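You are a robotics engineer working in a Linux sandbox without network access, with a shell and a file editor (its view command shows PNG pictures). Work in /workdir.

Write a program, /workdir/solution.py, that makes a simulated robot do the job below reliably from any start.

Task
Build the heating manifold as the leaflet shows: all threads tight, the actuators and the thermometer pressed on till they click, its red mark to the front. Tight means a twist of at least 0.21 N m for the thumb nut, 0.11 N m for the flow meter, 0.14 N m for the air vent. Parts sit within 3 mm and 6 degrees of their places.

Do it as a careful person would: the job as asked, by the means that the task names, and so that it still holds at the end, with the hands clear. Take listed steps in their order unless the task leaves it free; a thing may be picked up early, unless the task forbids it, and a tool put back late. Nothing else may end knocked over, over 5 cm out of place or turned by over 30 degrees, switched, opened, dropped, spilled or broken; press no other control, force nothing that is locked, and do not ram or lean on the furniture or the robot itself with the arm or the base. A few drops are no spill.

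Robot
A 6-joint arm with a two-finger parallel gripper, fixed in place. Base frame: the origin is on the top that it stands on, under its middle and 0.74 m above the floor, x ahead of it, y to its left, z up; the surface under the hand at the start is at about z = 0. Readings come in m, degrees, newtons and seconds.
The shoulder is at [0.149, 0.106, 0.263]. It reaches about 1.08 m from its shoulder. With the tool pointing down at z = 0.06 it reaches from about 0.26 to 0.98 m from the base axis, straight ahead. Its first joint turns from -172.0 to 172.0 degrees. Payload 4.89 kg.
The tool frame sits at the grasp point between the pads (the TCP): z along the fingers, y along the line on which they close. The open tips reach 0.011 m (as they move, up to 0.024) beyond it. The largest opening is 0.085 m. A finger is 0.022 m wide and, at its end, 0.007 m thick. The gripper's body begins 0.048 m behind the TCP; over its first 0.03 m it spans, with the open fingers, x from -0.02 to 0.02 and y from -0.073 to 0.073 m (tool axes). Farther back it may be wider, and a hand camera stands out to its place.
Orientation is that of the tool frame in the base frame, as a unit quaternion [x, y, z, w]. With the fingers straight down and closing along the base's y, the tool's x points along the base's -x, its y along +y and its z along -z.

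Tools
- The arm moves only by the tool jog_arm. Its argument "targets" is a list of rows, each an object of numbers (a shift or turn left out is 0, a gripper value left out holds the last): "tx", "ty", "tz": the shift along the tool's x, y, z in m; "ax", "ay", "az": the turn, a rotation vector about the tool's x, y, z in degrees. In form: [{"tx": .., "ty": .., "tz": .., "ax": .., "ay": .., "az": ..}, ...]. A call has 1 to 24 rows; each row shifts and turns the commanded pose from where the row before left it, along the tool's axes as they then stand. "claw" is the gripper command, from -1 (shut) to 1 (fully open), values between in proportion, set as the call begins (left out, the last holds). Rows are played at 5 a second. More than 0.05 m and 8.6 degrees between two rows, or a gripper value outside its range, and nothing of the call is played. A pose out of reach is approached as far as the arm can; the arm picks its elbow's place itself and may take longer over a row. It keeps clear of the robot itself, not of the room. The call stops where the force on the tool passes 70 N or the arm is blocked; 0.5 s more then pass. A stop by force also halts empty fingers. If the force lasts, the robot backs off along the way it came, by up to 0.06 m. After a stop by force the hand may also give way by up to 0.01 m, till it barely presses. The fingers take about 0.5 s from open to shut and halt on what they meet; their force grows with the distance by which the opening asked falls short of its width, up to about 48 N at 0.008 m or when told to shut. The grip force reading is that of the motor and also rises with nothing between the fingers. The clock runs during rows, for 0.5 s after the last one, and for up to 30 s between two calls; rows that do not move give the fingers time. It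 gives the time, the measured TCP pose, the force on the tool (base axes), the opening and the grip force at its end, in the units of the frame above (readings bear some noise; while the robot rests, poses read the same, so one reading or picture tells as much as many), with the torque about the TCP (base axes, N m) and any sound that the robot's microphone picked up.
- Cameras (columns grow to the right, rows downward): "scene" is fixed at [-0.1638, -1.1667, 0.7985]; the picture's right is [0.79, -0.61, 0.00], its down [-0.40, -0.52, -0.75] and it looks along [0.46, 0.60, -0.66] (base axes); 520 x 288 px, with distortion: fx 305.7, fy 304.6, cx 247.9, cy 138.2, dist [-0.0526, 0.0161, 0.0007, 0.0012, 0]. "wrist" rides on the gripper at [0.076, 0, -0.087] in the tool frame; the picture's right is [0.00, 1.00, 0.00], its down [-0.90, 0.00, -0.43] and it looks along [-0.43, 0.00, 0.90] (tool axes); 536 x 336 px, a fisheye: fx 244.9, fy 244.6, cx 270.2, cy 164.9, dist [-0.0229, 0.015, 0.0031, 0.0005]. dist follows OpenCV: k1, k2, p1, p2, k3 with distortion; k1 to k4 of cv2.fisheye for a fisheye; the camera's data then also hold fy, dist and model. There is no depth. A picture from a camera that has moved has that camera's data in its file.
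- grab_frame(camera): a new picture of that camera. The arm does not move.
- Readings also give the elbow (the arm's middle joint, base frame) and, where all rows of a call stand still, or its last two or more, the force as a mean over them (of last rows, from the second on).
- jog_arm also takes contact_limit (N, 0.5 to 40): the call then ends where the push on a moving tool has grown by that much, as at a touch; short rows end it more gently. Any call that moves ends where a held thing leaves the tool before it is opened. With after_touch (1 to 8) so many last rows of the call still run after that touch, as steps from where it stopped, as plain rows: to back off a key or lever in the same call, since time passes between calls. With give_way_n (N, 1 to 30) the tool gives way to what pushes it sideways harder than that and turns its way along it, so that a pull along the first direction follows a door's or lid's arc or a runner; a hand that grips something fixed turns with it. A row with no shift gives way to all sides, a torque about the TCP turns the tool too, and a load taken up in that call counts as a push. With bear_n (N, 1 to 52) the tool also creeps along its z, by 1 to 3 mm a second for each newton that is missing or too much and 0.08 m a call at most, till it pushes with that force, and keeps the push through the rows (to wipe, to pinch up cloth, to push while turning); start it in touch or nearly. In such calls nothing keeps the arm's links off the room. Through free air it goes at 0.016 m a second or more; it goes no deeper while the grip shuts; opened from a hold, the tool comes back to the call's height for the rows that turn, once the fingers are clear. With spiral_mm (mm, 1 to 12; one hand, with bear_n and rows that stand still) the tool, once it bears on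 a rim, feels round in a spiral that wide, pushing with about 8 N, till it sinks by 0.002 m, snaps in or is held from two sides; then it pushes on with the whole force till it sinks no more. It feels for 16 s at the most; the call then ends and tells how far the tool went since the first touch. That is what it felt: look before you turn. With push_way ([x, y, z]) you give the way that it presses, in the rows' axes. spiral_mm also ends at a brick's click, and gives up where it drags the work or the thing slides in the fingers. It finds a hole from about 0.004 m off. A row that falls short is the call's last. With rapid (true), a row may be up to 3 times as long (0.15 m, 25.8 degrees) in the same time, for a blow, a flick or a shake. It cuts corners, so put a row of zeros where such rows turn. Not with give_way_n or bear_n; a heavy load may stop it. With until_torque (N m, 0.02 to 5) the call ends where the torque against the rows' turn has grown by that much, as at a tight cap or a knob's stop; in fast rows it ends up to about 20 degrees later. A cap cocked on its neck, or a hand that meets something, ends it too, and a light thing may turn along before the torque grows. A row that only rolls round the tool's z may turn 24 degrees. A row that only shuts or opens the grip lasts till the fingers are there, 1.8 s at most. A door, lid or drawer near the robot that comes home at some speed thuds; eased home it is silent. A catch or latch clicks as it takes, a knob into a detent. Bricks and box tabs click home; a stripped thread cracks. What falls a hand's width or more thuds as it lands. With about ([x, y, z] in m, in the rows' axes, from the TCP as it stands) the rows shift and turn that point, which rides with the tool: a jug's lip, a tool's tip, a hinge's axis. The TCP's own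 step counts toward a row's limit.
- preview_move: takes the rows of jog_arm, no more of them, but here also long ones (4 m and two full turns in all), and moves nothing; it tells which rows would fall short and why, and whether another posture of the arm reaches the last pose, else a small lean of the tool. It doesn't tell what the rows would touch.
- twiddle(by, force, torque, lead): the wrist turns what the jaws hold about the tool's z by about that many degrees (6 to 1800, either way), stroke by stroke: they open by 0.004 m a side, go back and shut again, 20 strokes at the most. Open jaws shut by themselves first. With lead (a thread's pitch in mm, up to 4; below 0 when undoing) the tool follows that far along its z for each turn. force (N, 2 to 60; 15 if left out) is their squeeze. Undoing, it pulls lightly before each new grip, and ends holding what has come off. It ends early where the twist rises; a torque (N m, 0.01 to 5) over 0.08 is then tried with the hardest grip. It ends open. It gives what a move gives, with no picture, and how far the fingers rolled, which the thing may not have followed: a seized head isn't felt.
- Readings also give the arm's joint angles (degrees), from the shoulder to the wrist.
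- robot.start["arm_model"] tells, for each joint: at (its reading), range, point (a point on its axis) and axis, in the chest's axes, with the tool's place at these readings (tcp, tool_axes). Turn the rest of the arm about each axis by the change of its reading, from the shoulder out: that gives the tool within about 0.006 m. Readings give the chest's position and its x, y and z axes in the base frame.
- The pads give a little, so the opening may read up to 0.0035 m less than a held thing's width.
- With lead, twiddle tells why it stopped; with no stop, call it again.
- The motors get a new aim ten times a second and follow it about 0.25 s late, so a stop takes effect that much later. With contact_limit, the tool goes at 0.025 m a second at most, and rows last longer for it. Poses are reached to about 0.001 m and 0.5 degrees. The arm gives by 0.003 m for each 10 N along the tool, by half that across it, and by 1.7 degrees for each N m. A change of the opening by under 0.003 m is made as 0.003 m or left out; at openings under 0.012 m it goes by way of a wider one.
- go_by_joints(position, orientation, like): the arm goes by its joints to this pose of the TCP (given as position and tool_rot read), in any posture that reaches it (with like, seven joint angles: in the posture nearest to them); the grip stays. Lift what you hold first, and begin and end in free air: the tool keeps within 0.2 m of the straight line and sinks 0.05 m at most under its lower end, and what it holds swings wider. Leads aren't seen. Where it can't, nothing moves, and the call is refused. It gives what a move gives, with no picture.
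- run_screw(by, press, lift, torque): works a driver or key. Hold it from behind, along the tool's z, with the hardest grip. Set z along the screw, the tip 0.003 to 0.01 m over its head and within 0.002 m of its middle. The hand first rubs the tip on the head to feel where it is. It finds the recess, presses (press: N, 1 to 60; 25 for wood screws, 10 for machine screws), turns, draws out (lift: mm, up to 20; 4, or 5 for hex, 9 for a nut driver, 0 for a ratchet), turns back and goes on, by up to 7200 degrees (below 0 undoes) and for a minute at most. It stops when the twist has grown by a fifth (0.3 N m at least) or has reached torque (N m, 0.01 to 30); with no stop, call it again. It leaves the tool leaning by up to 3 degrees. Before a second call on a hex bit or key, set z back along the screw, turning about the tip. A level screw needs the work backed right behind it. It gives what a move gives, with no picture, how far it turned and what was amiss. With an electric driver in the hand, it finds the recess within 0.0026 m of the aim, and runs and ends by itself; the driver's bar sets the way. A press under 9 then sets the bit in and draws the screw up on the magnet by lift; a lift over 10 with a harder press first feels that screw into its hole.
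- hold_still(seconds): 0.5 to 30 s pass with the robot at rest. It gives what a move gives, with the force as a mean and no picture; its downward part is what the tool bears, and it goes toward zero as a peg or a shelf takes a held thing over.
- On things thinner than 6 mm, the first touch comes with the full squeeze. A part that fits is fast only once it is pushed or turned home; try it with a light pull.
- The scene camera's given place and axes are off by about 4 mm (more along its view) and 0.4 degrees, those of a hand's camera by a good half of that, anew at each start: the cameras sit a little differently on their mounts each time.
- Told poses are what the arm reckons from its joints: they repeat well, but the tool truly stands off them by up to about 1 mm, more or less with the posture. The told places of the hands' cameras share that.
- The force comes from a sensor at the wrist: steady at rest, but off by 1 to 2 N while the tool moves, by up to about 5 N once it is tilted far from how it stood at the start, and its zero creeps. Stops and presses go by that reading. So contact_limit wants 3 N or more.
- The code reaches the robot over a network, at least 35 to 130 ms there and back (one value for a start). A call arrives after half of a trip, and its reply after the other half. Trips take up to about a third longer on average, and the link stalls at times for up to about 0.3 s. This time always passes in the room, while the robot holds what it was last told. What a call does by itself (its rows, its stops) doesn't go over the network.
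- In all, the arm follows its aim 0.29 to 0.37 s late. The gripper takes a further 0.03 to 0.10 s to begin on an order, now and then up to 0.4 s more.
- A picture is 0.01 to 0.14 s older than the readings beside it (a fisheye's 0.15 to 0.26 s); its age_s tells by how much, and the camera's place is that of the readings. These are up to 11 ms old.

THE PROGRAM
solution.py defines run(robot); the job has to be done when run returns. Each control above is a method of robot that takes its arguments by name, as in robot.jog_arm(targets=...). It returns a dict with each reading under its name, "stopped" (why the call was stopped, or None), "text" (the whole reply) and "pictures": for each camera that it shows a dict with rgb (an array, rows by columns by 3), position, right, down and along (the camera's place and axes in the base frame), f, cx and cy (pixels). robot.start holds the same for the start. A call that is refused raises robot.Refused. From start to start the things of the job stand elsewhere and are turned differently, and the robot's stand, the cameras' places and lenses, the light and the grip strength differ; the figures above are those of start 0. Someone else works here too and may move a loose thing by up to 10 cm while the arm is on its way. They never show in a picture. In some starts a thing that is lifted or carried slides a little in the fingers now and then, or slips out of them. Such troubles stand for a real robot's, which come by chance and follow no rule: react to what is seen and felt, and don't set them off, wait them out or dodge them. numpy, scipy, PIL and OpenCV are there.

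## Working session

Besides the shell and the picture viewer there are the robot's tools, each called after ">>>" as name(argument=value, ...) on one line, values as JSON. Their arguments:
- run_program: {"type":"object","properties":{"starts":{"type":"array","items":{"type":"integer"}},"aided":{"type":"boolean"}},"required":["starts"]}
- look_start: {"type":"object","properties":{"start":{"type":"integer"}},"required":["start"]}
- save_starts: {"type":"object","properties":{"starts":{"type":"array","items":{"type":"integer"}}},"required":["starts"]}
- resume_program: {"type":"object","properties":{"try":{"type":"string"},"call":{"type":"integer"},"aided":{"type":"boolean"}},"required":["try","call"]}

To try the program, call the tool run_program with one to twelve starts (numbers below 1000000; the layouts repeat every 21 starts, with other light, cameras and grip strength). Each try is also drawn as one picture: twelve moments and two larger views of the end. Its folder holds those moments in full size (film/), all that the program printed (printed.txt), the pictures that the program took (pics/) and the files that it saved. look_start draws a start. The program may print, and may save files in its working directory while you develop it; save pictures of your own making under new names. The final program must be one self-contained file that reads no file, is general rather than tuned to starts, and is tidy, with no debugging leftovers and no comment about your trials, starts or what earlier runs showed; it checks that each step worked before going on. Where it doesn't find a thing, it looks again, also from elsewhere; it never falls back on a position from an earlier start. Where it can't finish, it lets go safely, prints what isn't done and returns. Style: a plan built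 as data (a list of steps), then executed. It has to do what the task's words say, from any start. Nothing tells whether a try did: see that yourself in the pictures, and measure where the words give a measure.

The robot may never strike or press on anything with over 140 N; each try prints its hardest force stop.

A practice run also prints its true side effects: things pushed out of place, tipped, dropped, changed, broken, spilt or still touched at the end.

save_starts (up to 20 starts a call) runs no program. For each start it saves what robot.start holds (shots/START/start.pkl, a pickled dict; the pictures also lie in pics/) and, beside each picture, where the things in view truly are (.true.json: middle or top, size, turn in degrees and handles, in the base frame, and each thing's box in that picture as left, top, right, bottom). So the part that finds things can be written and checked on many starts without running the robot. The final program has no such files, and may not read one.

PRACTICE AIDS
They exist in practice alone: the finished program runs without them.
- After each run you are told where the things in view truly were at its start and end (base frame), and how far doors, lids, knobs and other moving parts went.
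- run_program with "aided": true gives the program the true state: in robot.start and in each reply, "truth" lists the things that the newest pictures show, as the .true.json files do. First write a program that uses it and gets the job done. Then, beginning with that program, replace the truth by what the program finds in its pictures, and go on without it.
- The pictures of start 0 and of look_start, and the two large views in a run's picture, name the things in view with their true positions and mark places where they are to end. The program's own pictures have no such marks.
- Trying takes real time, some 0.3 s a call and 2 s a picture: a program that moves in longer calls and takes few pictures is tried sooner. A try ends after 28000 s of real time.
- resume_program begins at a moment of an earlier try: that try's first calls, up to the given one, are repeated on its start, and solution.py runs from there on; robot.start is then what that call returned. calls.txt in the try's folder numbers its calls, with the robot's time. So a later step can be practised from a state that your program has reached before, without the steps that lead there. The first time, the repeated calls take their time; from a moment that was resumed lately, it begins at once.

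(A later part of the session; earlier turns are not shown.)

```bash
cd /workdir; cat src/30_vision.py
```

```text
# ---------------------------------------------------------------- seeing

class View:
    """A picture with its camera. mount corrects the camera's told place, in the camera's axes, and gains its colour cast."""

    def __init__(self, picture, mount, gains, tool, opening):
        self.rgb = picture["rgb"]
        u, _, v = np.linalg.svd(np.array([picture["right"], picture["down"], picture["along"]], float).T)
        self.told = pose(np.array(picture["position"]) * 1000, u @ v)
        self.focal = np.array([picture["f"], picture["fy"]], float)
        self.centre = np.array([picture["cx"], picture["cy"]], float)
        self.lens = np.array(picture["dist"], float)
        self.tool = tool
        self.remount(mount)
        self.usable = self._usable(opening)
        self.rebalance(gains)

    def remount(self, mount):
        self.T = self.told @ mount
        self.eye = self.T[:3, 3]

    def rebalance(self, gains):
        r, g, b = cv2.split(np.float32(np.minimum(self.rgb * gains, 255)))
        self.tones = np.dstack([0.3 * r + 0.55 * g + 0.15 * b, 1.2 * (r - g), 1.5 * (g - b)])
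        self.dimness = 10 + 0.3 * np.median(self.tones[self.usable > 0, 0])
        scale = np.float32(self.usable / (self.tones[..., 0] + self.dimness))[..., None]
        self.slopes = [cv2.Sobel(self.tones, -1, dx, 1 - dx, scale=1 / 8) * scale for dx in (1, 0)]
        self.paints = self._paints(*(cv2.GaussianBlur(c, (0, 0), 0.6) for c in (r, g, b)))
        self.may_be = self.paints.copy()  # brass in a glare shows white
        self.may_be[..., BRASS] = np.maximum(self.paints[..., BRASS], np.clip((self.tones[..., 0] - 200) / 30, 0, 0.8))

    def _usable(self, opening):
        """Pixels that show the room, not the lens's rim or the hand."""
        mask = np.zeros(self.rgb.shape[:2], np.uint8)
        mask[3:-3, 3:-3] = 1
        v, u = np.indices(mask.shape)
        mask[np.hypot(u - self.centre[0], v - self.centre[1]) > 1.04 * self.focal[0]] = 0
        mask[self.shadow(placed(hand_solids(opening, with_camera=False), self.tool))] = 0
        return mask

    def shadow(self, solids):
        """The pixels that some solids take up."""
        mask = np.zeros(self.rgb.shape[:2], np.uint8)
        for solid in solids:
            corners = self.project(apply(solid.at, solid.skin(max(12, np.max(solid.high - solid.low) / 8))))
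            cv2.fillConvexPoly(mask, cv2.convexHull(np.round(corners).astype(np.int32)), 1)
        return cv2.dilate(mask, np.ones((5, 5), np.uint8)) > 0

    def _usual(self, image, share):
        """What an image of values from 0 to 1 mostly is around each pixel, but at least a share of what it is on wood."""
        wood = max(np.percentile(image[self.usable > 0], 70), 0.2)
        coarse = np.where(self.usable > 0, image, wood)[2::4, 2::4]
        around = cv2.medianBlur(np.uint8(np.clip(coarse, 0, 1) * 255), 25).astype(np.float32) / 255
        return np.maximum(cv2.resize(around, image.shape[::-1]), share * wood)

    def _paints(self, r, g, b):
        """How surely each pixel is red, blue, brass or grey (white and black too), as against the wood around it."""
        warmth, light = (r - b) / (r + 12), r / 255
        wood = self._usual(warmth, 0.6)
        red = np.clip(((r - g) / (r + 12) - 0.6 * wood - 0.15) / 0.15, 0, 1)
        blue = np.clip(((b - r) / (b + 12) - 0.15) / 0.15, 0, 1)
        brass = np.clip(((g - b) / (g + 12) - 0.7 * wood - 0.11) / 0.12, 0, 1 - red)
        grey = np.maximum((0.85 - warmth / wood) / 0.35, (0.55 - light / self._usual(light, 0.2)) / 0.15)
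        return np.dstack([red, blue, brass, np.clip(grey, 0, (1 - red - brass) * (1 - blue))]).astype(np.float32)

    def looks_on(self, block, frame):
        """The pixels whose rays meet the top of a block."""
        v, u = np.mgrid[2:self.rgb.shape[0]:4, 2:self.rgb.shape[1]:4]
        rays = self.rays(np.c_[u.ravel(), v.ravel()]) @ frame[:3, :3]
        hit = np.isfinite(block.entry(apply(inverse(frame), self.eye), rays, 10.0))
        return cv2.resize(np.uint8(hit.reshape(u.shape)), self.rgb.shape[1::-1], interpolation=cv2.INTER_NEAREST)

    def project(self, points, T=None):
        T = self.T if T is None else T
        x, y, z = np.moveaxis((points - T[:3, 3]) @ T[:3, :3], -1, 0)
        k, r = self.lens, np.hypot(x, y) + 1e-9
        a = np.minimum(np.arctan2(r, z), 1.5)
        a2 = a * a
        scale = a * (1 + a2 * (k[0] + a2 * (k[1] + a2 * (k[2] + a2 * k[3])))) / r
        return np.stack([x * scale, y * scale], -1) * self.focal + self.centre

    def rays(self, pixels):
        plain = ((np.asarray(pixels, float) - self.centre) / self.focal).reshape(-1, 1, 2)
        plain = cv2.fisheye.undistortPoints(plain, np.eye(3), self.lens).reshape(-1, 2)
        return unit(np.c_[plain, np.ones(len(plain))]) @ self.T[:3, :3].T

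    def sample(self, image, pixels):
        """The image's values at an array of pixel positions (0 outside)."""
        where = np.asarray(pixels, np.float32).reshape(-1, 2)
        count = len(where)
        where = np.vstack([where, np.zeros((-count % 512 or 512, 2), np.float32)]).reshape(-1, 512, 2)
        values = cv2.remap(image, where, None, cv2.INTER_LINEAR)
        return values.reshape(-1, *image.shape[2:])[:count].reshape(np.shape(pixels)[:-1] + image.shape[2:])

    def shows(self, points):
        return self.sample(self.usable, self.project(points)) > 0


class Outline:
    """The edges of a model that one view should show, and how strong the picture's edges are near them."""
    STEP = 0.5

    def __init__(self, view, solids, T, reach, gap, cover=()):
        self.view = view
        eye = apply(inverse(T), view.eye)
        points, tangents = [], []
        for solid in solids:
            if solid.drawn:
                p, t = solid.edges(apply(inverse(solid.at), eye), gap)
                points.append(apply(solid.at, p))
                tangents.append(t @ solid.at[:3, :3].T)
        points, tangents = np.vstack(points), np.vstack(tangents)
        keep = np.flatnonzero(view.shows(apply(T, points)))
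        rays, depth = unit(points[keep] - eye), np.linalg.norm(points[keep] - eye, axis=1)
        seen = first_hit(solids, eye, rays, 0.15)[0] > depth - 0.5
        seen &= first_hit(cover, view.eye, rays @ T[:3, :3].T, -1.0)[0] > depth - 4
        self.keep = keep = keep[seen]
        self.points = points[keep]
        self.pixels = view.project(apply(T, self.points))
        along = unit(view.project(apply(T, self.points + 0.1 * tangents[keep])) - self.pixels)
        self.normals = along[:, ::-1] * (1, -1)
        self.offsets = np.arange(-reach, reach + 0.01, self.STEP)
        across = np.arange(-reach - 0.5, reach + 0.51, self.STEP)
        grid = self.pixels[:, None] + across[:, None] * self.normals[:, None]
        tones = sum(view.sample(view.tones, grid + side * along[:, None]) for side in (-1, 0, 1)) / 3
        self.change = np.linalg.norm(tones[:, 2:] - tones[:, :-2], axis=-1) / (tones[:, 1:-1, 0] + view.dimness)
        self.change *= view.sample(view.usable, grid[:, 1:-1])

    def misses(self, T, camera=None):
        """How far, across the edges, the model at T lies from where this outline was drawn."""
        return np.sum((self.view.project(apply(T, self.points), camera) - self.pixels) * self.normals, -1)

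    def merits(self, T, shifts):
        """For each shift of the model at T, how much of the outline then lies on edges of the picture."""
        pixels = self.view.project(apply(T, self.points) + shifts[:, None])
        across = sum(self.view.sample(self.view.slopes[k], pixels) * self.normals[:, k, None] for k in (0, 1))
        change = np.sum(across ** 2, axis=-1)
        return np.sum(change / (change + 0.1 ** 2), axis=1)

    def peaks(self):
        """The picture's edges on each normal: their offsets and weights (0 where there is none)."""
        before, here, after = self.change[:, :-2], self.change[:, 1:-1], self.change[:, 2:]
        bend = np.minimum(before - 2 * here + after, -1e-6)
        offsets = self.offsets[1:-1] + self.STEP * np.clip(0.5 * (before - after) / bend, -0.5, 0.5)
        return offsets, (here > before) * (here >= after) * here ** 2 / (here ** 2 + 0.05 ** 2)

    def matches(self, misses, width):
        """The edge that each point is drawn to from where it lies now, and the weight of that match."""
        offsets, weights = self.peaks()
        weights = weights * np.exp(-0.5 * ((offsets - misses[:, None]) / width) ** 2)
        rows, best = np.arange(len(weights)), weights.argmax(1)
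        return offsets[rows, best], weights[rows, best]


def solve(outlines, misses_of, sigma, widths, start=None):
    """Finds the parameters that lay the outlines on the pictures' edges.

    misses_of(x) gives each outline's misses; sigma is how far each parameter may be from start."""
    sigma = np.asarray(sigma, float)
    free = np.flatnonzero(sigma)
    start = np.zeros(len(sigma)) if start is None else start
    x, now = np.zeros(len(sigma)), np.concatenate(misses_of(np.zeros(len(sigma))))
    slopes = np.stack([(np.concatenate(misses_of(np.eye(len(sigma))[k] * 0.05)) - now) / 0.05 for k in free], 1)
    for width in widths:
        misses = misses_of(x)
        found = [outline.matches(m, width) for outline, m in zip(outlines, misses)]
        errors = np.concatenate([f[0] for f in found]) - np.concatenate(misses)
        weights = np.concatenate([f[1] for f in found])
        prior = sigma[free] ** -2.0
        normal = slopes.T @ (weights[:, None] * slopes) + np.diag(prior)
        x[free] += np.linalg.solve(normal, slopes.T @ (weights * errors) - prior * (x - start)[free])
    return x


def calibrate(views, T):
    """Fits the plate's place and the camera's true mount together, from views at several rolls."""
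    mount = np.eye(4)
    for reach, widths in ((7, (4, 3, 2)), (3, (1.5, 1, 1)), (2, (0.8, 0.7, 0.6))):
        outlines = [Outline(view, PLATE.solids, T, reach, 3) for view in views]

        def misses_of(x):
            return [outline.misses(nudged(T, x[:6]), view.T @ nudged(np.eye(4), x[6:12] + np.r_[x[12 + 3 * k:15 + 3 * k], 0, 0, 0]))
                    for k, (view, outline) in enumerate(zip(views, outlines))]

        told = np.r_[np.zeros(6), -mount[:3, 3], -turn_of(mount[:3, :3]), np.zeros(3 * len(views))]
        x = solve(outlines, misses_of, [5, 5, 0.1, 0, 0, 1] + [1, 1, 1, 0.1, 0.1, 0.1] + [0.08] * 3 * len(views), widths, told)
        T, mount = nudged(T, x[:6]), mount @ nudged(np.eye(4), x[6:12])
        for view in views:
            view.remount(mount)
    return T, mount


def white_balance(views, T):
    """The gains for red, green and blue that give the plate at T its own grey."""
    points = apply(T, np.mgrid[-60:61:5, -80:81:5, 16:17].reshape(3, -1).T)
    colours = np.vstack([view.sample(view.rgb, view.project(points))[view.shows(points)] for view in views]) + 0.5
    colours = colours[colours.max(1) <= np.percentile(colours.max(1), 60)]
    gains = (0.96, 1, 1.025) / np.mean(colours / colours[:, 1:2], axis=0)
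    return gains / gains.min()


class Sighting:
    """Lays the model of one kind of part on some views, near a given place."""

    def __init__(self, views, kind, near, others, most=2):
        self.kind, self.gap = kind, 4 if kind.long else 2.5
        middle = apply(near, kind.middle)
        shares = {view: view.shows(apply(near, kind.halo[::7])).mean() for view in views}
        views = [view for view in views if shares[view] > 0.3]
        self.views = sorted(views, key=lambda view: np.sum((view.eye - middle) ** 2 * (2, 2, 1)) / shares[view] ** 3)[:most]
        self.covers = [others.in_line(view.eye, middle, kind.radius + 10) for view in self.views]

    def _outlines(self, T, reach):
        return [Outline(view, self.kind.solids, T, reach, self.gap, cover) for view, cover in zip(self.views, self.covers)]

    def fit(self, T, sigma, reaches=(6, 2.5), axes=np.eye(3)):
        """The pose near T that suits the pictures' edges; sigma holds three shifts and three turns in the given axes."""
        middle, total = pose(self.kind.middle), np.zeros(6)
        for reach in reaches if self.views else ():
            def moved(x):
                return nudged(T @ middle, np.r_[axes @ x[:3], axes @ x[3:]]) @ inverse(middle)

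            outlines = self._outlines(T, reach)
            x = solve(outlines, lambda x: [o.misses(moved(x)) for o in outlines], sigma, reach * np.array([0.55, 0.4, 0.3]), -total)
            T, total = moved(x), total + x
        return T

    def likeliest(self, T, shifts, count):
        """T at those few of some shifts where the pictures have the most edges along the part's."""
        merits, picks = sum((outline.merits(T, shifts) for outline in self._outlines(T, 1)), -1e-6 * np.linalg.norm(shifts, axis=1)), []
        for _ in range(count):
            picks.append(shifts[merits.argmax()])
            merits[np.linalg.norm(shifts - picks[-1], axis=1) < 1.9] = -1
        return [shifted(T, shift) for shift in picks]

    def settle(self, T, sigma, reach):
        """The best fit within some reach of T on its level."""
        starts = self.likeliest(T, lattice((-reach, reach), (-reach, reach), (0, 0)), 3)
        return max((self.fit(start, sigma, (3, 2)) for start in starts), key=self.score)

    def _colour_match(self, T, shifts):
        """For each shift of T: how well the part's colours fill its shape and end at its border."""
        right, judged = 0.0, 10.0
        points, middle = apply(T, self.kind.probes), apply(T, self.kind.middle)
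        for view, cover in zip(self.views, self.covers):
            eye, rays = apply(inverse(T), view.eye), unit(points - view.eye)
            depth, index = first_hit(self.kind.solids, eye, rays @ T[:3, :3], 0.8)
            around = first_hit(self.kind.solids, eye, rays @ T[:3, :3], -2.0)[1] < 0
            counts = (around | (index >= 0)) & (self.kind.paints[index] != ANY) & (first_hit(cover, view.eye, rays)[0] >= depth - 4)
            pixels = view.project(points[counts]) + (view.project(middle + shifts) - view.project(middle))[:, None]
            seen = view.sample(view.usable, pixels)
            inside, outside = (seen * view.sample(paints, pixels)[:, np.arange(counts.sum()), self.kind.paints[index[counts]]]
                               for paints in (view.may_be, view.paints))
            right = right + inside @ ~around[counts]
            judged = judged + (0.2 + 0.8 * seen) @ ~around[counts] + outside @ around[counts]
        return right / judged * np.ones(len(shifts))

    def align(self, T, reach, axes=(X, Y)):
        """The best colour match, and the pose for it, among shifts of T along two axes."""
        steps = np.linspace(-reach, reach, 9)
        shifts = (steps[:, None, None] * axes[0] + steps[:, None] * axes[1]).reshape(-1, 3)
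        match = self._colour_match(T, shifts) - 1e-3 * np.linalg.norm(shifts, axis=1)
        return match.max(), shifted(T, shifts[match.argmax()])

    def edge_match(self, T):
        """How well the pictures show the part's edges at T, from 0 to 1."""
        return np.concatenate([[0.0] * 3] + [o.matches(np.zeros(len(o.points)), 0.7)[1] for o in self._outlines(T, 2)]).mean()

    def score(self, T):
        """How well the views bear the part out at T, from 0 to 1, by its colours and its edges."""
        return (self._colour_match(T, np.zeros((1, 3)))[0] + self.edge_match(T)) / 2


def fit_held(view, kind, T, tip):
    """The pose of a held part that was at T, but may have slid or tipped between the fingers."""
    sighting, axes = Sighting([view], kind, T, Crowd(ROBOT_STAND)), view.tool[:3, :3]
    pivot, found = view.tool @ pose(Z * (tip - 4)), []
    for by in (0, -6, 6, -13, 13):
        tipped = pivot @ pose(R=turn(Y * by)) @ inverse(pivot) @ T
        for start in [tipped] + sighting.likeliest(tipped, lattice((-7, 7), (-1, 1), (-5, 15)) @ axes.T, 3):
            fitted = sighting.fit(start, (1, 0.7, 1, 0.1, 0.7, 0.1), (3, 2), axes)
            x, _, z = (start - tipped)[:3, 3] @ axes
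            found.append((sighting.edge_match(fitted) - 0.015 * abs(x) - 0.015 * min(abs(z), 4) - 0.1 * (by != 0), fitted))
    return max(found, key=lambda pair: pair[0])[1]


def toward_mark(view, T):
    """The thermometer's pose, turned about its stem so that x points from the hub to the red mark; None if they don't show."""
    grid = np.dstack(np.mgrid[-18:18.1:0.25, -18:18.1:0.25])
    points = apply(T, np.dstack([grid, grid[..., 0] * 0 + THERMOMETER.hold[2]]))
    tones = view.sample(view.tones, view.project(points))
    light, red = tones[..., 0], tones[..., 1] / (tones[..., 0] + view.dimness)

    def within(point, radius):
        return np.linalg.norm(grid - point, axis=-1) < radius

    def blob(image, size, where, radius):
        smooth = cv2.GaussianBlur(image, (0, 0), 4 * size) * where
        weights = np.maximum(image - smooth.max() / 2, 0) * within(grid.reshape(-1, 2)[smooth.argmax()], radius) + 1e-9
        return np.tensordot(weights, grid, 2) / weights.sum(), smooth.max()

    hub = blob(np.median(light) - light - np.maximum(tones[..., 1], 0), 0.8, within(0, 5), 2.5)[0]
    mark, redness = blob(red - np.median(red), 1.5, within(hub, 14) & ~within(hub, 7), 7.5)
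    if redness < 0.06 or abs(np.linalg.norm(mark - hub) - 11) > 1.5 or not view.shows(points[within(mark, 4)]).all():
        return None
    return T @ flat(0, 0, 0, heading(mark - hub))


class Chart:
    """The colours that views agree on over a level of some frame, leaving out what known solids account for."""

    def __init__(self, views, weights, frame, extent, height, cell):
        self.frame, self.height, self.cell = frame, height, cell
        self.xs, self.ys = np.meshgrid(np.arange(*extent[0], cell), np.arange(*extent[1], cell), indexing="ij")
        points = apply(frame, np.dstack([self.xs, self.ys, self.xs * 0 + height]))
        total, seen = 0.0, 0.01
        for view, weight in zip(views, weights):
            pixels = view.project(points).astype(np.float32)
            steep = unit(np.float32(view.eye - points))[..., 2:] ** 5
            weight = cv2.remap(weight, pixels, None, cv2.INTER_NEAREST) * steep
            total, seen = total + weight * cv2.remap(view.paints, pixels, None, cv2.INTER_LINEAR), seen + weight
        self.paints = total / seen

    def spots(self, paint):
        """Small patches of one colour, as rows of score, x, y, z and yaw."""
        near, wide = (cv2.GaussianBlur(self.paints[..., paint], (0, 0), size / self.cell) for size in (10, 25))
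        scores = near - wide
        i, j = np.nonzero((scores > 0.1) & (scores >= cv2.dilate(scores, np.ones((5, 5)))))
        return np.c_[scores[i, j], self.xs[i, j], self.ys[i, j], i * 0 + self.height, i * 0]

    def shapes(self, kind):
        """Places and turns where the colours suit a long part seen from above, as rows like those of spots."""
        top = kind.halo[kind.halo[:, 2] == kind.halo[:, 2].max()]
        probes = np.vstack([top * (0.93, 0.75, 1), top[::2] * (1.1, 1.3, 1)])
        index = first_hit(kind.solids, Z * 5000, unit(probes - Z * 5000))[1]
        groups = np.where(index < 0, -1, kind.paints[index])
        worth = [(-1 if g < 0 else 1 if g == kind.paint else 0.4) / np.sum(groups == g) for g in groups]
        pad, size = math.ceil(1.4 * kind.radius / self.cell), math.ceil(20 / self.cell)
        level = np.pad(self.paints, ((pad, pad), (pad, pad), (0, 1)))
        i, j = np.nonzero(cv2.blur(self.paints[..., kind.paint] + self.paints[..., BRASS], (size, size)) > 0.5)
        cells = np.ravel_multi_index((i, j, 0 * i), level.shape)[:, None]
        found = []
        for yaw in range(0, kind.symmetry, 6):
            di, dj = np.round(probes @ turn(Z * yaw)[:2].T / self.cell).astype(int).T + pad
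            scores = level.take(cells + np.ravel_multi_index((di, dj, kind.paints[index]), level.shape)) @ np.float32(worth)
            found.append(np.c_[scores, self.xs[i, j], self.ys[i, j], i * 0 + self.height, i * 0 + yaw][scores > 0.2])
        return np.vstack(found)

    def best(self, rows, count, length=25, width=25):
        """The poses of the best rows, no two within that length and width of each other."""
        places = []
        while len(rows) and len(places) < count:
            row = rows[rows[:, 0].argmax()]
            places.append(self.frame @ flat(*row[1:]))
            rows = rows[np.any(np.abs((rows[:, 1:3] - row[1:3]) @ turn(Z * row[4])[:2, :2]) > (length, width), axis=1)]
        return places


def unexplained(view, solids, within=1):
    """For each colour, the pixels where it can't be owed to one of the solids."""
    free = view.usable * within * ~view.shadow([solid for solid in solids if solid.paint == ANY])
    return np.dstack([free * ~view.shadow([s for s in solids if s.paint == paint]) for paint in range(ANY)]).astype(np.float32)
```

```bash
cd /workdir; cat src/35_bench.py src/40_arm.py
```

```text
# ---------------------------------------------------------------- what lies where

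SURE, LIKELY = 0.7, 0.55


class Thing:
    """A part at the pose T. score tells how well the pictures bore that out."""

    def __init__(self, kind, T, score=1.0):
        self.kind, self.T, self.score = kind, T, score
        self.seated = self.fitted = False

    @property
    def middle(self):
        return apply(self.T, self.kind.middle)

    @property
    def tilt(self):
        return angle_between(self.T[:3, 2], Z)


def leeway(kind):
    """The bars mirror what is around them, which lowers their scores."""
    return 0.08 * (kind in BARS)


def both_ways(kind, places):
    return places + [place @ flat(0, 0, 0, 180) for place in places if kind.symmetry == 360]


def find_plate(views):
    """The bare plate's pose on the table, or None."""
    chart = Chart(views, [unexplained(view, ROBOT_STAND) for view in views], np.eye(4), ((-300, 1100), (-1100, 1100)), 25, 8)
    best = (0.5, None)
    for place in both_ways(PLATE, chart.best(chart.shapes(PLATE), 6, 80, 80)):
        T = shifted(place, -Z * chart.height)
        sighting = Sighting(views, PLATE, T, Crowd(ROBOT_STAND))
        T = sighting.fit(sighting.align(T, 16)[1], (10, 10, 0, 0, 0, 3), (7, 5, 2.5))
        best = max(best, (sighting.score(T), T), key=lambda pair: pair[0])
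    return best[1]


class Bench:
    """The kit, and the parts that have been found on and around it."""

    def __init__(self, kit):
        self.kit = kit
        self.plate, self.manifold = Thing(PLATE, kit), PLATE
        self.built, self.things, self.barred = [self.plate], [], []
        self.move_manifold(np.eye(4))

    def mark_fitted(self, thing):
        thing.fitted = True
        self.built.append(thing)
        self.manifold = Kind("manifold", self.manifold.solids + placed(thing.kind.solids, inverse(self.plate.T) @ thing.T), GREY, None, 360)
        self.move_manifold(np.eye(4))

    def move_manifold(self, change):
        change = flat(change[0, 3], change[1, 3], 0, heading(change[:3, 0]))
        for thing in self.built:
            thing.T = change @ thing.T
        self.supports = Crowd(placed([BOARD, RACK] + CRADLES, self.kit) + placed(self.manifold.solids, self.plate.T))

    def track_manifold(self, view, host, held):
        """Corrects the manifold's pose, by all that shows of it and then by one part of it. Tells whether it showed well."""
        def sighting(kind, T, without):
            return Sighting([view], kind, T, Crowd(self.crowd(without + [held], floor=False).solids + placed(held.kind.solids, held.T)))

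        whole = sighting(self.manifold, self.plate.T, self.built)
        starts = whole.likeliest(self.plate.T, lattice((-6, 6), (-6, 6), (0, 0)), 2) + [self.plate.T]
        T = max((whole.fit(start, (1.5, 1.5, 0, 0, 0, 0.5), (3, 2)) for start in starts), key=whole.edge_match)
        self.move_manifold(T @ inverse(self.plate.T))
        self.move_manifold(sighting(host.kind, host.T, [host]).fit(host.T, (0.5, 0.5, 0, 0, 0, 0.1), (2,)) @ inverse(host.T))
        return whole.edge_match(T) > 0.4

    def relocate_manifold(self, views):
        """Looks for the manifold up to a hand's width from where it was."""
        sighting, shifts = Sighting(views, self.manifold, self.plate.T, Crowd(ROBOT_STAND), most=1), 3 * lattice((-35, 35), (-35, 35), (0, 0))
        sighting.gap = 16
        starts = [sighting.likeliest(self.plate.T @ flat(0, 0, 0, yaw), shifts, 1)[0] for yaw in range(-12, 13, 2)]
        T = max((sighting.fit(start, (3, 3, 0, 0, 0, 2), (4, 2.5)) for start in starts), key=sighting.edge_match)
        if sighting.edge_match(T) > 0.45:
            self.move_manifold(T @ inverse(self.plate.T))

    def allows(self, T):
        """Whether the arm reaches a tool pose, and has not failed to get to one much like it."""
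        return reachable(T) and not any(alike(shifted(T, Z * (B - T)[2, 3]), B, 20, 14) for B in self.barred)

    def crowd(self, without=(), floor=True):
        solids = ROBOT_STAND + placed([LEAFLET, RACK] + CRADLES + [TABLE, BOARD] * floor, self.kit)
        for thing in [self.plate] + self.things:
            if thing not in without:
                solids = solids + placed(thing.kind.solids, thing.T)
        return Crowd(solids)

    def loose(self, kind):
        """The parts of a kind that are still to be fitted, the most upright first."""
        return sorted((thing for thing in self.things if thing.kind is kind and not thing.fitted), key=lambda thing: (not thing.seated, thing.tilt // 5))

    def missing(self, wanted):
        return Counter(wanted) - Counter(thing.kind for thing in self.things)

    def ground(self, points):
        """The height of what lies under each point of a part."""
        return self.supports.tops(points, max(points[:, 2].mean() + 8, RACK.high[2] + 1))

    def free_spots(self, radius, crowd):
        """Level places with room for a part and the hand, the best first."""
        spots = apply(self.kit, np.mgrid[-300:260:25, -500:510:25, 0:1].reshape(3, -1).T)
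        heights = np.array([self.supports.tops(spots + turn(Z * a) @ X * (radius + 15), 30) for a in range(0, 360, 30)])
        spots[:, 2] = heights[0]
        room = np.minimum(crowd.room(spots + Z * 10) - radius, 70)
        costs = 0.1 * np.abs(np.linalg.norm((spots - SHOULDER)[:, :2], axis=1) - 480) + 0.08 * np.linalg.norm(spots - self.kit[:3, 3], axis=1) - room
        good = (np.ptp(heights, axis=0) == 0) & (room > 20)
        return [spot for spot in spots[good][np.argsort(costs[good])] if Posture(spot + Z * 30, -Z).strain == 0]

    def resting(self, kind, T):
        """T, raised or lowered till the part stands on the table, in the rack or in its cradle."""
        x, y = apply(inverse(self.kit), T[:3, 3])[:2]
        if T[2, 2] > 0.99 and kind.in_rack and RACK.distance(np.array([x, y, 20])) < 0:
            return shifted(T, Z * (kind.in_rack - T[2, 3]))
        if T[2, 2] > 0.99 and kind in BARS and any(c.low[1] < y < c.high[1] for c in CRADLES):
            return shifted(T, Z * (CRADLE_TOP - T[2, 3]))
        points = apply(T, kind.skin)
        return shifted(T, Z * np.max(self.ground(points) - points[:, 2]))

    def _laid(self, kind, R, eye, point):
        """The part turned by R and resting with its middle on a line of sight."""
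        for _ in range(2):
            T = self.resting(kind, pose(point - R @ kind.middle, R))
            point = eye + (point - eye) * (apply(T, kind.middle)[2] - eye[2]) / (point[2] - eye[2])
        return pose(point - R @ kind.middle, R)

    def _oddness(self, kind, T, others):
        """How much speaks against a part resting at T, other than upright."""
        points, tilt = apply(T, kind.skin), angle_between(T[:3, 2], Z)
        if min(tilt, 180 - tilt) < (3 if kind.long else 12):
            return 0.15
        heights, out = points[:, 2] - self.ground(points), points - apply(T, kind.middle)
        feet = out[heights < heights.min() + 2] @ unit(T[:3, 2] * (1, 1, 0))
        propped = np.ptp(self.ground(points + 5 * unit(out))) > 0 or others.clearance(points, 3) < 3
        steady = propped or feet.min() < 3 and feet.max() > -3
        rolled_over = kind.long * abs(T[2, 1] * T[2, 2])
        return 0.012 * np.clip(abs(heights.min()) - 1.2, 0, 6) + 0.1 * (not steady) + 0.15 * rolled_over

    def identify(self, views, kind, place, others, any_way):
        """The best score and pose for a part whose middle shows near place: upright, turned as place is, or any way."""
        sighting = Sighting(views, kind, place @ pose(-kind.middle), others)
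        if not sighting.views:
            return 0.0, place
        eye, point, R, spin = sighting.views[0].eye, place[:3, 3], place[:3, :3], 5 * kind.long
        match, T = sighting.align(self._laid(kind, swing(R[:, 2], Z) @ R, eye, point), 16)
        if match < (0.25 if any_way else 0.5):
            return 0.0, T
        T = sighting.fit(self.resting(kind, T), (6, 6, 0, 0, 0, spin), (5, 3))
        level = sighting.settle(self.resting(kind, T), (3, 3, 0, 0, 0, spin), 9)
        level = sighting.fit(self.resting(kind, level), (3, 3, 0, 0, 0, spin), (2.5,))
        in_rack = kind.in_rack and abs(level[2, 3] - kind.in_rack) < 0.1
        found = [(sighting.score(level) + (0.08 if in_rack else 0.02), level)]
        if any_way and not kind.long and not kind.reversible:
            T = sighting.align(self._laid(kind, turn(Y * 180), eye, point), 12)[1]
            T = sighting.fit(self.resting(kind, T), (5, 5, 0, 0, 0, 0), (5, 3, 2.5))
            found.append((sighting.score(T), T))
        if any_way and (found[0][0] > 0.48 or not kind.long):
            if kind.long:
                turns = [level[:3, :3] @ turn(v) for v in (Y * 6, -Y * 6, X * 15, -X * 15, X * 90, -X * 90)]
            else:
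                turns = [turn(Z * a) @ turn(Y * tilt) for tilt in np.arange(22.5, 91 if kind.reversible else 160, 22.5)
                         for a in spread(0, 360, 30 / math.sin(math.radians(tilt)))]
            point = (point + apply(level, kind.middle)) / 2
            rough = sorted((sighting.align(self._laid(kind, R, eye, point), 10) for R in turns), key=lambda pair: -pair[0])
            for T in [level, place @ pose(-kind.middle)] + [T for match, T in rough[:3 if kind.long else 6] if match > 0.45]:
                T = sighting.fit(T, (3, 3, 1.5, 6, 6, 6), (5, 3, 2))
                laid = sighting.likeliest(self._laid(kind, T[:3, :3], eye, apply(T, kind.middle)), lattice((-4, 4), (-4, 4), (0, 0)), 1)[0]
                for T in (sighting.fit(T, (3, 3, 1.5, 6, 6, 6), (3, 2)), sighting.fit(laid, (3, 3, 0.3, 6, 6, 6), (3, 2))):
                    found.append((sighting.score(T) - self._oddness(kind, T, others), T))
        score, T = max(found, key=lambda pair: pair[0])
        return score, T @ pose(2 * kind.middle, turn(Y * 180)) if kind.reversible and T[2, 2] < 0 else T

    def sits(self, thing, places, views, enough):
        """Whether the views show a part at one of some places on the manifold. If so, it is noted there."""
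        sighting = Sighting(views, thing.kind, places[0], self.crowd(without=[thing], floor=False))
        fits = [sighting.fit(T, (1.5, 1.5, 0, 0, 0, thing.kind.long), reaches) for T in places for reaches in ((4, 2.5), (7, 4, 2.5))]
        T = max(fits, key=sighting.score)
        thing.score = sighting.score(T)
        thing.seated = thing.score > enough - leeway(thing.kind)
        if thing.seated:
            thing.T = T
        return thing.seated

    def refresh(self, thing, views):
        """Fits a loose part anew. False if the views don't show it there."""
        kind, others = thing.kind, self.crowd(without=[thing], floor=False)
        if thing.seated:
            there = self.sits(thing, [thing.T], views, LIKELY - 0.1)
        else:
            thing.score, T = self.identify(views, kind, thing.T @ pose(kind.middle), others, True)
            there = thing.score > (LIKELY - 0.1 - leeway(kind) if np.linalg.norm(apply(T, kind.middle) - thing.middle) < 4 else LIKELY)
            thing.T = T if there else thing.T
        if there and kind is THERMOMETER:
            thing.T = next((T for T in (toward_mark(view, thing.T) for view in views[::-1]) if T is not None), thing.T)
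        return there

    def search(self, views, wanted, extent=((-425, 357), (-605, 625))):
        """Adds the parts that the views show, up to the wanted number of each kind."""
        small, found = [kind for kind in wanted if not kind.long], []
        for kinds, any_way, enough in ((BARS, True, LIKELY), ((STRAP,), True, LIKELY), (small, False, SURE), (small, True, LIKELY)):
            missing = self.missing(wanted)
            kinds = [kind for kind in kinds if missing[kind]]
            if not kinds:
                continue
            others, doubtful, found = self.crowd(floor=False), found, []
            weights = [unexplained(view, others.solids, view.looks_on(TABLE, self.kit)) for view in views]
            charts = [Chart(views, weights, self.kit, extent, z, 4) for z in ((70, 35) if kinds[0] in BARS else (20, 45))]
            for kind in kinds:
                if kind.long:
                    places = both_ways(kind, sum((chart.best(chart.shapes(kind), missing[kind] + 2, kind.radius) for chart in charts[:1 + (kind in BARS)]), []))
                else:
                    count = sum(missing[other] for other in kinds if other.paint == kind.paint) + (3 if any_way else 14)
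                    places = charts[0].best(np.vstack([chart.spots(kind.paint) for chart in charts]), count)
                    places += [T @ pose(kind.middle) for score, T, other in doubtful
                               if other is kind and score > LIKELY and self._has_room(kind, T)][:missing[kind]]
                found += [self.identify(views, kind, place, others, any_way) + (kind,) for place in places]
            found.sort(key=lambda entry: -entry[0])
            for score, T, kind in found:
                if score > enough - leeway(kind) and self.missing(wanted)[kind] and self._has_room(kind, T):
                    self.things.append(Thing(kind, T, score))

    def _has_room(self, kind, T):
        """Whether a part at T would be clear of those already known."""
        core = apply(T, kind.middle + 0.6 * (kind.skin - kind.middle))
        return all(Crowd(placed(thing.kind.solids, thing.T)).clearance(core, 1) > 0 for thing in self.things)
# ---------------------------------------------------------------- the arm

SHOULDER = np.array([60.0, 0.0, 263.0])
SIDE_STEP, WRIST_STEP, HAND_LENGTH = 134.0, 100.0, 242.0
SPAN = (168.0, 806.0)
MAX_ROLL = 160.0
PATIENCE = 3600.0


class Posture:
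    """How the arm stands when its TCP is at p and the fingers point along way."""

    def __init__(self, p, way):
        wrist = p - HAND_LENGTH * way - SHOULDER
        first = math.atan2(wrist[1], wrist[0]) - math.asin(min(1.0, SIDE_STEP / math.hypot(wrist[0], wrist[1])))
        out, left = np.array([math.cos(first), math.sin(first), 0]), np.array([-math.sin(first), math.cos(first), 0])
        step = unit(np.array([-way[2] * left[1], way[2] * left[0], way[0] * left[1] - way[1] * left[0]]))
        joint = wrist - WRIST_STEP * step
        self.zero_roll = -step
        self.links = SHOULDER + np.array([wrist, (wrist + joint) / 2, joint, joint - left * SIDE_STEP / 2, joint - left * SIDE_STEP])
        from_pole, span = math.degrees(first) + 103 + 0.02 * max(0, wrist @ out - 300), math.hypot(joint @ out, joint[2])
        self.possible = from_pole > 0 and joint @ out > 60 and SPAN[0] < span < SPAN[1]
        self.strain = 3 * max(0, 8 - from_pole) + 0.3 * max(0, SPAN[0] + 25 - span, span + 25 - SPAN[1])


def roll_of(T):
    """The last joint's angle at a tool pose."""
    zero = Posture(T[:3, 3], T[:3, 2]).zero_roll
    return math.degrees(math.atan2(-zero @ T[:3, 1], zero @ T[:3, 0]))


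def rolled(p, way, roll):
    """The tool pose at p that points along way with the last joint at roll."""
    x = turn(way * roll) @ Posture(p, way).zero_roll
    return pose(p, np.array([x, np.cross(way, x), way]).T)


def in_reach(T):
    return Posture(T[:3, 3], T[:3, 2]).possible


def strain(T):
    """A cost for poses near the arm's limits."""
    return Posture(T[:3, 3], T[:3, 2]).strain


def alike(A, B, distance, angle):
    return np.linalg.norm((A - B)[:3, 3]) < distance and np.linalg.norm(turn_of(A[:3, :3].T @ B[:3, :3])) < angle


def reachable(T):
    return in_reach(T) and abs(roll_of(T)) <= MAX_ROLL


def glide(A, B, step=46.0, bend=8.0):
    """Poses from A to B on a straight line; the last joint turns the way that keeps it in its range."""
    first, last = roll_of(A), roll_of(B)
    tilt = turn_of(swing(A[:3, 2], B[:3, 2]))
    count = max(1, math.ceil(np.linalg.norm(B[:3, 3] - A[:3, 3]) / step))
    while True:
        poses = [rolled(A[:3, 3] + s * (B[:3, 3] - A[:3, 3]), turn(s * tilt) @ A[:3, 2], first + s * (last - first))
                 for s in np.linspace(0, 1, count + 1)]
        most = max(np.linalg.norm(turn_of(a[:3, :3].T @ b[:3, :3])) for a, b in zip(poses, poses[1:]))
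        if most <= bend:
            return poses[1:]
        count = math.ceil(count * most / bend)


def rows_through(start, poses):
    steps = [inverse(a) @ b for a, b in zip([start] + poses, poses)]
    return [dict(zip(("tx", "ty", "tz", "ax", "ay", "az"), np.round(np.r_[step[:3, 3] / 1000, turn_of(step[:3, :3])], 7).tolist()))
            for step in steps]


class Setback(Exception):
    """Something did not go as planned; the step may be tried anew."""


class NoWay(Setback):
    """The arm can't get to a pose."""


class Bumped(Setback):
    """The arm met something on its way."""


class Missed(Setback):
    """A part could not be taken."""


class Jammed(Setback):
    """A part does not go down onto its seat."""


class Loose(Setback):
    """A part on its seat could not be made fast."""


class OutOfTime(Exception):
    """The job has taken far longer than it should."""


class Arm:
    """The robot's controls in mm and degrees, with the commanded pose kept track of."""

    def __init__(self, robot):
        self.robot = robot
        self.mount, self.gains = np.eye(4), np.ones(3)
        self.sounds, self.deadline = "", robot.start["clock"] + PATIENCE
        self._note(robot.start)
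        self.aim = self.T

    def _note(self, reply):
        self.reply = reply
        self.T = pose(np.array(reply["position"]) * 1000, Rotation.from_quat(reply["tool_rot"]).as_matrix())
        self.opening, self.squeeze = reply["opening"] * 1000, reply["grip_force"]
        self.force = np.array(reply.get("mean force", reply["force"]), float)
        self.sounds += str(reply.get("heard", ""))
        if reply["clock"] > self.deadline:
            self.deadline = math.inf
            raise OutOfTime("the time is up")
        return reply

    def twiddle(self, **arguments):
        reply = self._note(self.robot.twiddle(**arguments))
        self.aim = self.T
        return reply

    def can_follow(self, poses):
        some = [poses[k] for k in np.unique(np.linspace(0, len(poses) - 1, 24).round().astype(int))]
        return "fall short" not in self.robot.preview_move(targets=rows_through(self.aim, some))["text"]

    def jog(self, poses, opening=None, **options):
        """Plays a row for each pose. Returns why it stopped early, or None."""
        if opening is not None:
            options["claw"] = float(np.clip(opening / 42.5 - 1, -1, 1))
        for first in range(0, len(poses), 24):
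            some = poses[first:first + 24]
            reply = self._note(self.robot.jog_arm(targets=rows_through(self.aim, some), **options))
            stopped = reply["stopped"] or ("out of reach" if "out of reach" in reply["text"] else None)
            self.aim = self.T if stopped or "bear_n" in options else some[-1]
            if stopped and "left the tool" in stopped:
                raise Setback("it slipped out of the fingers")
            if stopped:
                return stopped

    def follow(self, poses, opening=None, rest=1):
        stopped = self.jog(poses + [poses[-1]] * rest, opening)
        if stopped:
            raise Bumped("the arm " + stopped)

    def withdraw(self, T):
        """Goes straight to T; after a push, that takes a second go."""
        self.follow(glide(self.aim, T, step=15))
        if np.linalg.norm((self.T - T)[:3, 3]) > 2:
            self.aim = self.T
            self.follow(glide(self.aim, T, step=15))

    def feel_to(self, T, step=2.5, limit=5):
        """Moves to T till there is a touch, and tells whether there was one."""
        return bool(self.jog(glide(self.aim, T, step, 3) + [T], contact_limit=limit))

    def back_off(self, by):
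        """Rises at least that far from where the tool stands."""
        self.aim, goal = self.T, self.T[2, 3] + by
        for _ in range(3):
            if self.T[2, 3] < goal:
                self.follow([shifted(self.aim, Z * (goal + 0.4 - self.T[2, 3]))])

    def advance(self, goal, way, free, beyond=0.0, point=(0, 0, 0)):
        """Feels its way along a line to goal and beyond. Returns how far short of goal it ends.

        Up to free mm before goal, it pauses to steer a point of the tool onto its line."""
        for left in free + np.array([6.5, 3.5, 1.5, 0]):
            self.aim = self.T
            touched = self.feel_to(shifted(goal, -way * left), 5)
            if touched or np.linalg.norm(np.cross(apply(goal, point) - apply(self.T, point), way)) < 0.35:
                break
        if not touched:
            self.feel_to(shifted(self.aim, way * ((goal - self.T)[:3, 3] @ way + beyond)))
        return (goal - self.T)[:3, 3] @ way

    def roll_to(self, roll):
        """Turns the last joint alone."""
        by = roll - roll_of(self.aim)
        self.follow([self.aim @ flat(0, 0, 0, by * s) for s in np.linspace(0, 1, math.ceil(abs(by) / 23.5) + 2)[1:]])

    def swing_to(self, angle):
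        """Turns the first joint alone."""
        by = angle - self.reply["joint angles"][0]
        self.follow([flat(*SHOULDER, by * s) @ pose(-SHOULDER) @ self.aim for s in np.linspace(0, 1, math.ceil(abs(by) / 2.5) + 2)[1:]], rest=0)

    def press(self, force, **options):
        """Pushes straight down with a force."""
        return self.jog([self.aim] * 5, bear_n=force, push_way=(-self.aim[2, :3]).tolist(), **options)

    def feel_round(self, width):
        """Feels for a hole in a spiral, and tells whether the held part is in one."""
        return "sank" in (self.press(10, spiral_mm=width) or "")

    def claw(self, opening):
        self.jog([self.aim] * 2, opening)

    def grips(self):
        return self.squeeze > 8

    def holds(self, width):
        return self.grips() and -4.5 < self.opening - width < 2.5

    def look(self):
        return View(self.robot.grab_frame(camera="wrist")["pictures"]["wrist"], self.mount, self.gains, self.T, self.opening)
```

```bash
cd /workdir; cat src/50_planning.py
```

```text
# ---------------------------------------------------------------- planning moves and grasps

CAMERA, SIGHT = np.array([76.0, 0, -87]), unit(np.array([-0.36, 0, 0.93]))
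STAND_OFF = 45.0
REGRASP = 60.0
Grip = namedtuple("Grip", "tool width lean cost")
Grasp = namedtuple("Grasp", "tool lifted opening grip use")


@functools.lru_cache(None)
def hand_points(opening):
    solids = hand_solids(opening)
    fingers = [solid for solid in solids if solid.high[2] > -30]
    return skin_of(fingers, 5), skin_of([solid for solid in solids if solid not in fingers], 14)


class Body:
    """The hand at some opening with the wrist behind it, and the points of what it holds."""

    def __init__(self, opening, load=None):
        self.fingers, self.rest = hand_points(round(opening))
        self.load = load

    def lowest(self, T):
        return min(apply(T, points)[:, 2].min() for points in (self.fingers, self.rest, self.load) if points is not None)

    def clearance(self, T, crowd, enough):
        groups = [(apply(T, self.fingers), 0), (apply(T, self.rest), 2), (Posture(T[:3, 3], T[:3, 2]).links, 60)]
        for points, margin in groups + ([] if self.load is None else [(apply(T, self.load), 0)]):
            enough = crowd.clearance(points, enough + margin) - margin
        return enough


def raised(T, height):
    """T lifted to a height, and moved toward or away from the robot as far as its reach demands."""
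    T = shifted(T, Z * max(0, height - T[2, 3]))
    out = unit((T[:3, 3] - SHOULDER) * (1, 1, 0))
    for by in sorted(range(-200, 101, 10), key=abs):
        if in_reach(shifted(T, out * by)):
            return shifted(T, out * by)
    return T


def routes(start, goal, body, crowd, hub, margin, headroom, pace):
    """Clear ways from start to goal, the lowest first: up, across and slowly down, if need be by way of the hub."""
    def clear(a, b, need):
        return all(in_reach(T) and body.clearance(T, crowd, need + 0.1) > need for T in glide(a, b, 18, 12)[::-1])

    leaving, arriving = (min(body.clearance(T, crowd, margin + 1) - 1, margin) for T in (start, goal))
    if np.linalg.norm((goal - start)[:2, 3]) < 40 and clear(start, goal, min(leaving, arriving)):
        yield glide(start, goal, 22)
    least = max(T[2, 3] - body.lowest(T) for T in (start, goal)) + headroom
    for by_hub, height in itertools.product((False, True), least + np.array([0, 25, 50, 75, 100, 130, 170, 220])):
        tops = [raised(start, height), raised(goal, height)]
        if by_hub:
            tops.insert(1, rolled(hub + Z * height, -Z, (roll_of(start) + roll_of(goal)) / 2))
        if (all(body.clearance(T, crowd, margin + 0.1) > margin for T in tops) and all(clear(a, b, margin) for a, b in zip(tops, tops[1:]))
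                and clear(start, tops[0], min(leaving, 2)) and clear(tops[-1], goal, min(arriving, 2))):
            corners = [start] + tops + [goal]
            legs = [glide(a, b, 22 if b is goal else pace) + [b] for a, b in zip(corners, corners[1:]) if not np.allclose(a, b, atol=0.01)]
            yield sum(legs, [])[:-1] or [goal]


def vantages(point, distance, bearing, crowd):
    """Clear tool poses that have the camera look at a point, best first; bearing is the side the camera should be on."""
    out, found = unit((point - SHOULDER) * (1, 1, 0)), []
    for lean, side, off in itertools.product((0, 15, -15, 30, -30, 45), (0, 25), range(-180, 180, 30)):
        R = swing(-Z, turn(np.cross(out, Z) * lean + out * side) @ -Z) @ turn(Z * (bearing + off)) @ np.diag([1.0, -1, -1])
        T = pose(point - R @ (CAMERA + distance * SIGHT), R)
        if reachable(T):
            found.append((abs(lean) + side + 0.4 * abs(off) + angle_between(R @ SIGHT, -Z), T))
    return (T for _, T in sorted(found, key=lambda pair: pair[0]) if Body(60).clearance(T, crowd, 21) > 20)


@functools.lru_cache(None)
def grips_of(kind):
    """The ways to hold a part: tool poses in its frame, leaning from its axis about the line that the fingers close on."""
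    width, low, high = kind.hold
    grips = []
    for lean, rise, side in itertools.product((0, 6, 12, 20, 30, 40, 50, 60, 75, 90, 105, 120, 135, 150, 180), (0, 1.5, 3, 4.5, 5.5), (-1, 1)):
        sin, cos = math.sin(math.radians(lean)), math.cos(math.radians(lean))
        way, up = np.array([sin, 0, -cos]), np.array([cos, 0, sin])
        from_corner = 11 if kind.long else np.clip(0.4 * (high - low) / max(sin, 0.01), 4, 11)
        unheld = rise + from_corner * sin
        if lean <= 60:
            tip = Z * (low + unheld) + (11 - from_corner) * up + X * 10 * sin * kind.long
        elif lean >= 120:
            tip = Z * (high - unheld) - (11 - from_corner) * up
        else:
            tip, unheld = Z * (low + high) / 2 + way * (6 - rise), 0
        if (lean <= 40 and high - low - rise >= 4 + 2 * sin) if kind.long else high - low - unheld >= 3:
            tool = pose(tip - way * tip_reach(width), np.array([np.cross(side * Y, way), side * Y, way]).T)
            grips.append(Grip(tool, width, lean, lean + 4 * rise + (15 if side > 0 and lean else 0)))
    if kind is STRAP:
        grips += [grip._replace(tool=shifted(grip.tool, X * off), cost=grip.cost + abs(off) / 2) for grip in grips for off in (-45, -28, -12, 12, 28, 45)]
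    if not kind.long:
        length = kind.skin[:, 2].max()
        for side, past in itertools.product((-1, 1), (4, -2)):
            tool = pose(kind.middle + X * (past - tip_reach(length)), np.array([side * Y, side * Z, X]).T)
            grips.append(Grip(tool, length, 90, 125 - past))
    return grips


def spins(step):
    return [flat(0, 0, 0, angle) for angle in range(0, 360, step or 15)]


def plan_grasp(thing, bench, now, cost_of_use, instead_of=None, step=15):
    """The best way to take a part, or None; holds are tried step degrees apart around it.

    cost_of_use(grip) tells what it costs to go on with a hold (None: it can't be used)."""
    around = Crowd(bench.crowd(without=[thing, instead_of], floor=False).solids + placed([TABLE, BOARD], shifted(bench.kit, -Z)))
    everything = Crowd(around.solids + placed(thing.kind.solids, thing.T))
    options, uses, best = [], {}, (np.inf, None)
    for (k, grip), spin in itertools.product(enumerate(grips_of(thing.kind)), spins(180 if thing.kind.long else step)):
        T = thing.T @ spin @ grip.tool
        if T[2, 2] < -0.45:
            key = len(options) if thing.kind.symmetry else k
            options.append((grip.cost + 0.4 * angle_between(T[:3, 2], -Z), T, grip._replace(tool=spin @ grip.tool), key))
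    for cost, T, grip, key in sorted(options, key=lambda option: option[0]):
        if cost >= best[0]:
            break
        approach = [T @ pose(-Z * back) for back in (0, 12, 28, STAND_OFF)]
        if uses.get(key, 0) is None or not (reachable(T) and bench.allows(approach[-1])):
            continue
        cost += 0.02 * abs(roll_of(T) - roll_of(now)) + strain(T) + 8 * (not alike(approach[-1], now, 10, 20))
        room = Body(grip.width).clearance(T, around, 8) if cost < best[0] else 0
        for gap in (7, 4, 2.5) if room > 0.7 else ():
            space = min(Body(grip.width + 2 * gap).clearance(P, everything, 6) for P in approach)
            if space > 1.5:
                lifted = shifted(T, Z * 20)
                if not reachable(lifted) or Body(grip.width).clearance(lifted, around, 2) < 1.5:
                    lifted, cost = approach[-1], cost + 40
                if key not in uses:
                    uses[key] = cost_of_use(grip)
                if uses[key] is not None:
                    total = cost + uses[key] + 3 * (7 - gap) + 4 * max(0, min(gap, 5) - space) + 40 * (gap < 4) + 60 * (room < 1.5)
                    best = min(best, (total, Grasp(T, lifted, grip.width + 2 * gap, grip, uses[key])), key=lambda pair: pair[0])
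                break
    return best[1]


def plan_placing(thing, in_hand, width, places, lift, bench, roll):
    """The cost and the tool pose for bringing a held part straight down from lift to the best of some places, or (None, None)."""
    options, best, crowd = [], (np.inf, None), bench.crowd(without=[thing])
    for place in places:
        T = place @ inverse(in_hand)
        if T[2, 2] < -0.45 and bench.allows(T) and reachable(shifted(T, Z * lift)):
            options.append((0.03 * abs(roll_of(T) - roll) + strain(T), T))
    for cost, T in sorted(options, key=lambda option: option[0]):
        if cost >= best[0]:
            break
        space = 6
        for height in np.linspace(0, lift, math.ceil(lift / 15) + 1):
            if space > 1.5:
                space = Body(width + 8).clearance(shifted(T, Z * height), crowd, space)
        if space > 1.5:
            best = min(best, (cost + 3 * (6 - space), T), key=lambda pair: pair[0])
    return best if best[1] is not None else (None, None)


def rests_for(kind, tool, width):
    """How a part may be put down with a hold, as pairs of a cost and its rotation, the best first."""
    way, rests = tool[:3, 2], []
    axis = unit(np.cross(way, Z)) if abs(way[2]) < 0.99 else tool[:3, 1]
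    for tilt in kind.rests:
        for R in (turn(axis * side * tilt) for side in (-1, 1)[:1 + bool(tilt)]):
            if (R @ way)[2] < -0.47 and Body(width + 8).lowest(pose(R=R) @ tool) > np.min(kind.skin @ R[2]) + 1.5:
                rests.append((REGRASP + tilt + 0.3 * angle_between(R @ way, -Z), R))
    return sorted(rests, key=lambda pair: pair[0])


def plan_resting(thing, in_hand, width, bench, now, cost_of_use):
    """Tool poses for putting a held part down where it can be taken with a better hold."""
    kind = thing.kind
    spots = bench.free_spots(kind.radius, bench.crowd(without=[thing], floor=False))
    for (cost, R), (k, spot) in itertools.product(rests_for(kind, inverse(in_hand), width), enumerate(spots[:40:2])):
        places = [bench.resting(kind, pose(spot + Z * 15) @ spin @ pose(-R @ kind.middle, R)) for spin in spins(30)]
        T = plan_placing(thing, in_hand, width, places, 30, bench, wrap(roll_of(now) + 100 * k))[1]
        if T is None or strain(T):
            continue
        if R[2, 2] < 0.1:
            grasp = plan_grasp(Thing(kind, T @ in_hand), bench, T, cost_of_use, thing)
            if grasp is None or grasp.use >= REGRASP + 90:
                continue
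        yield T
```

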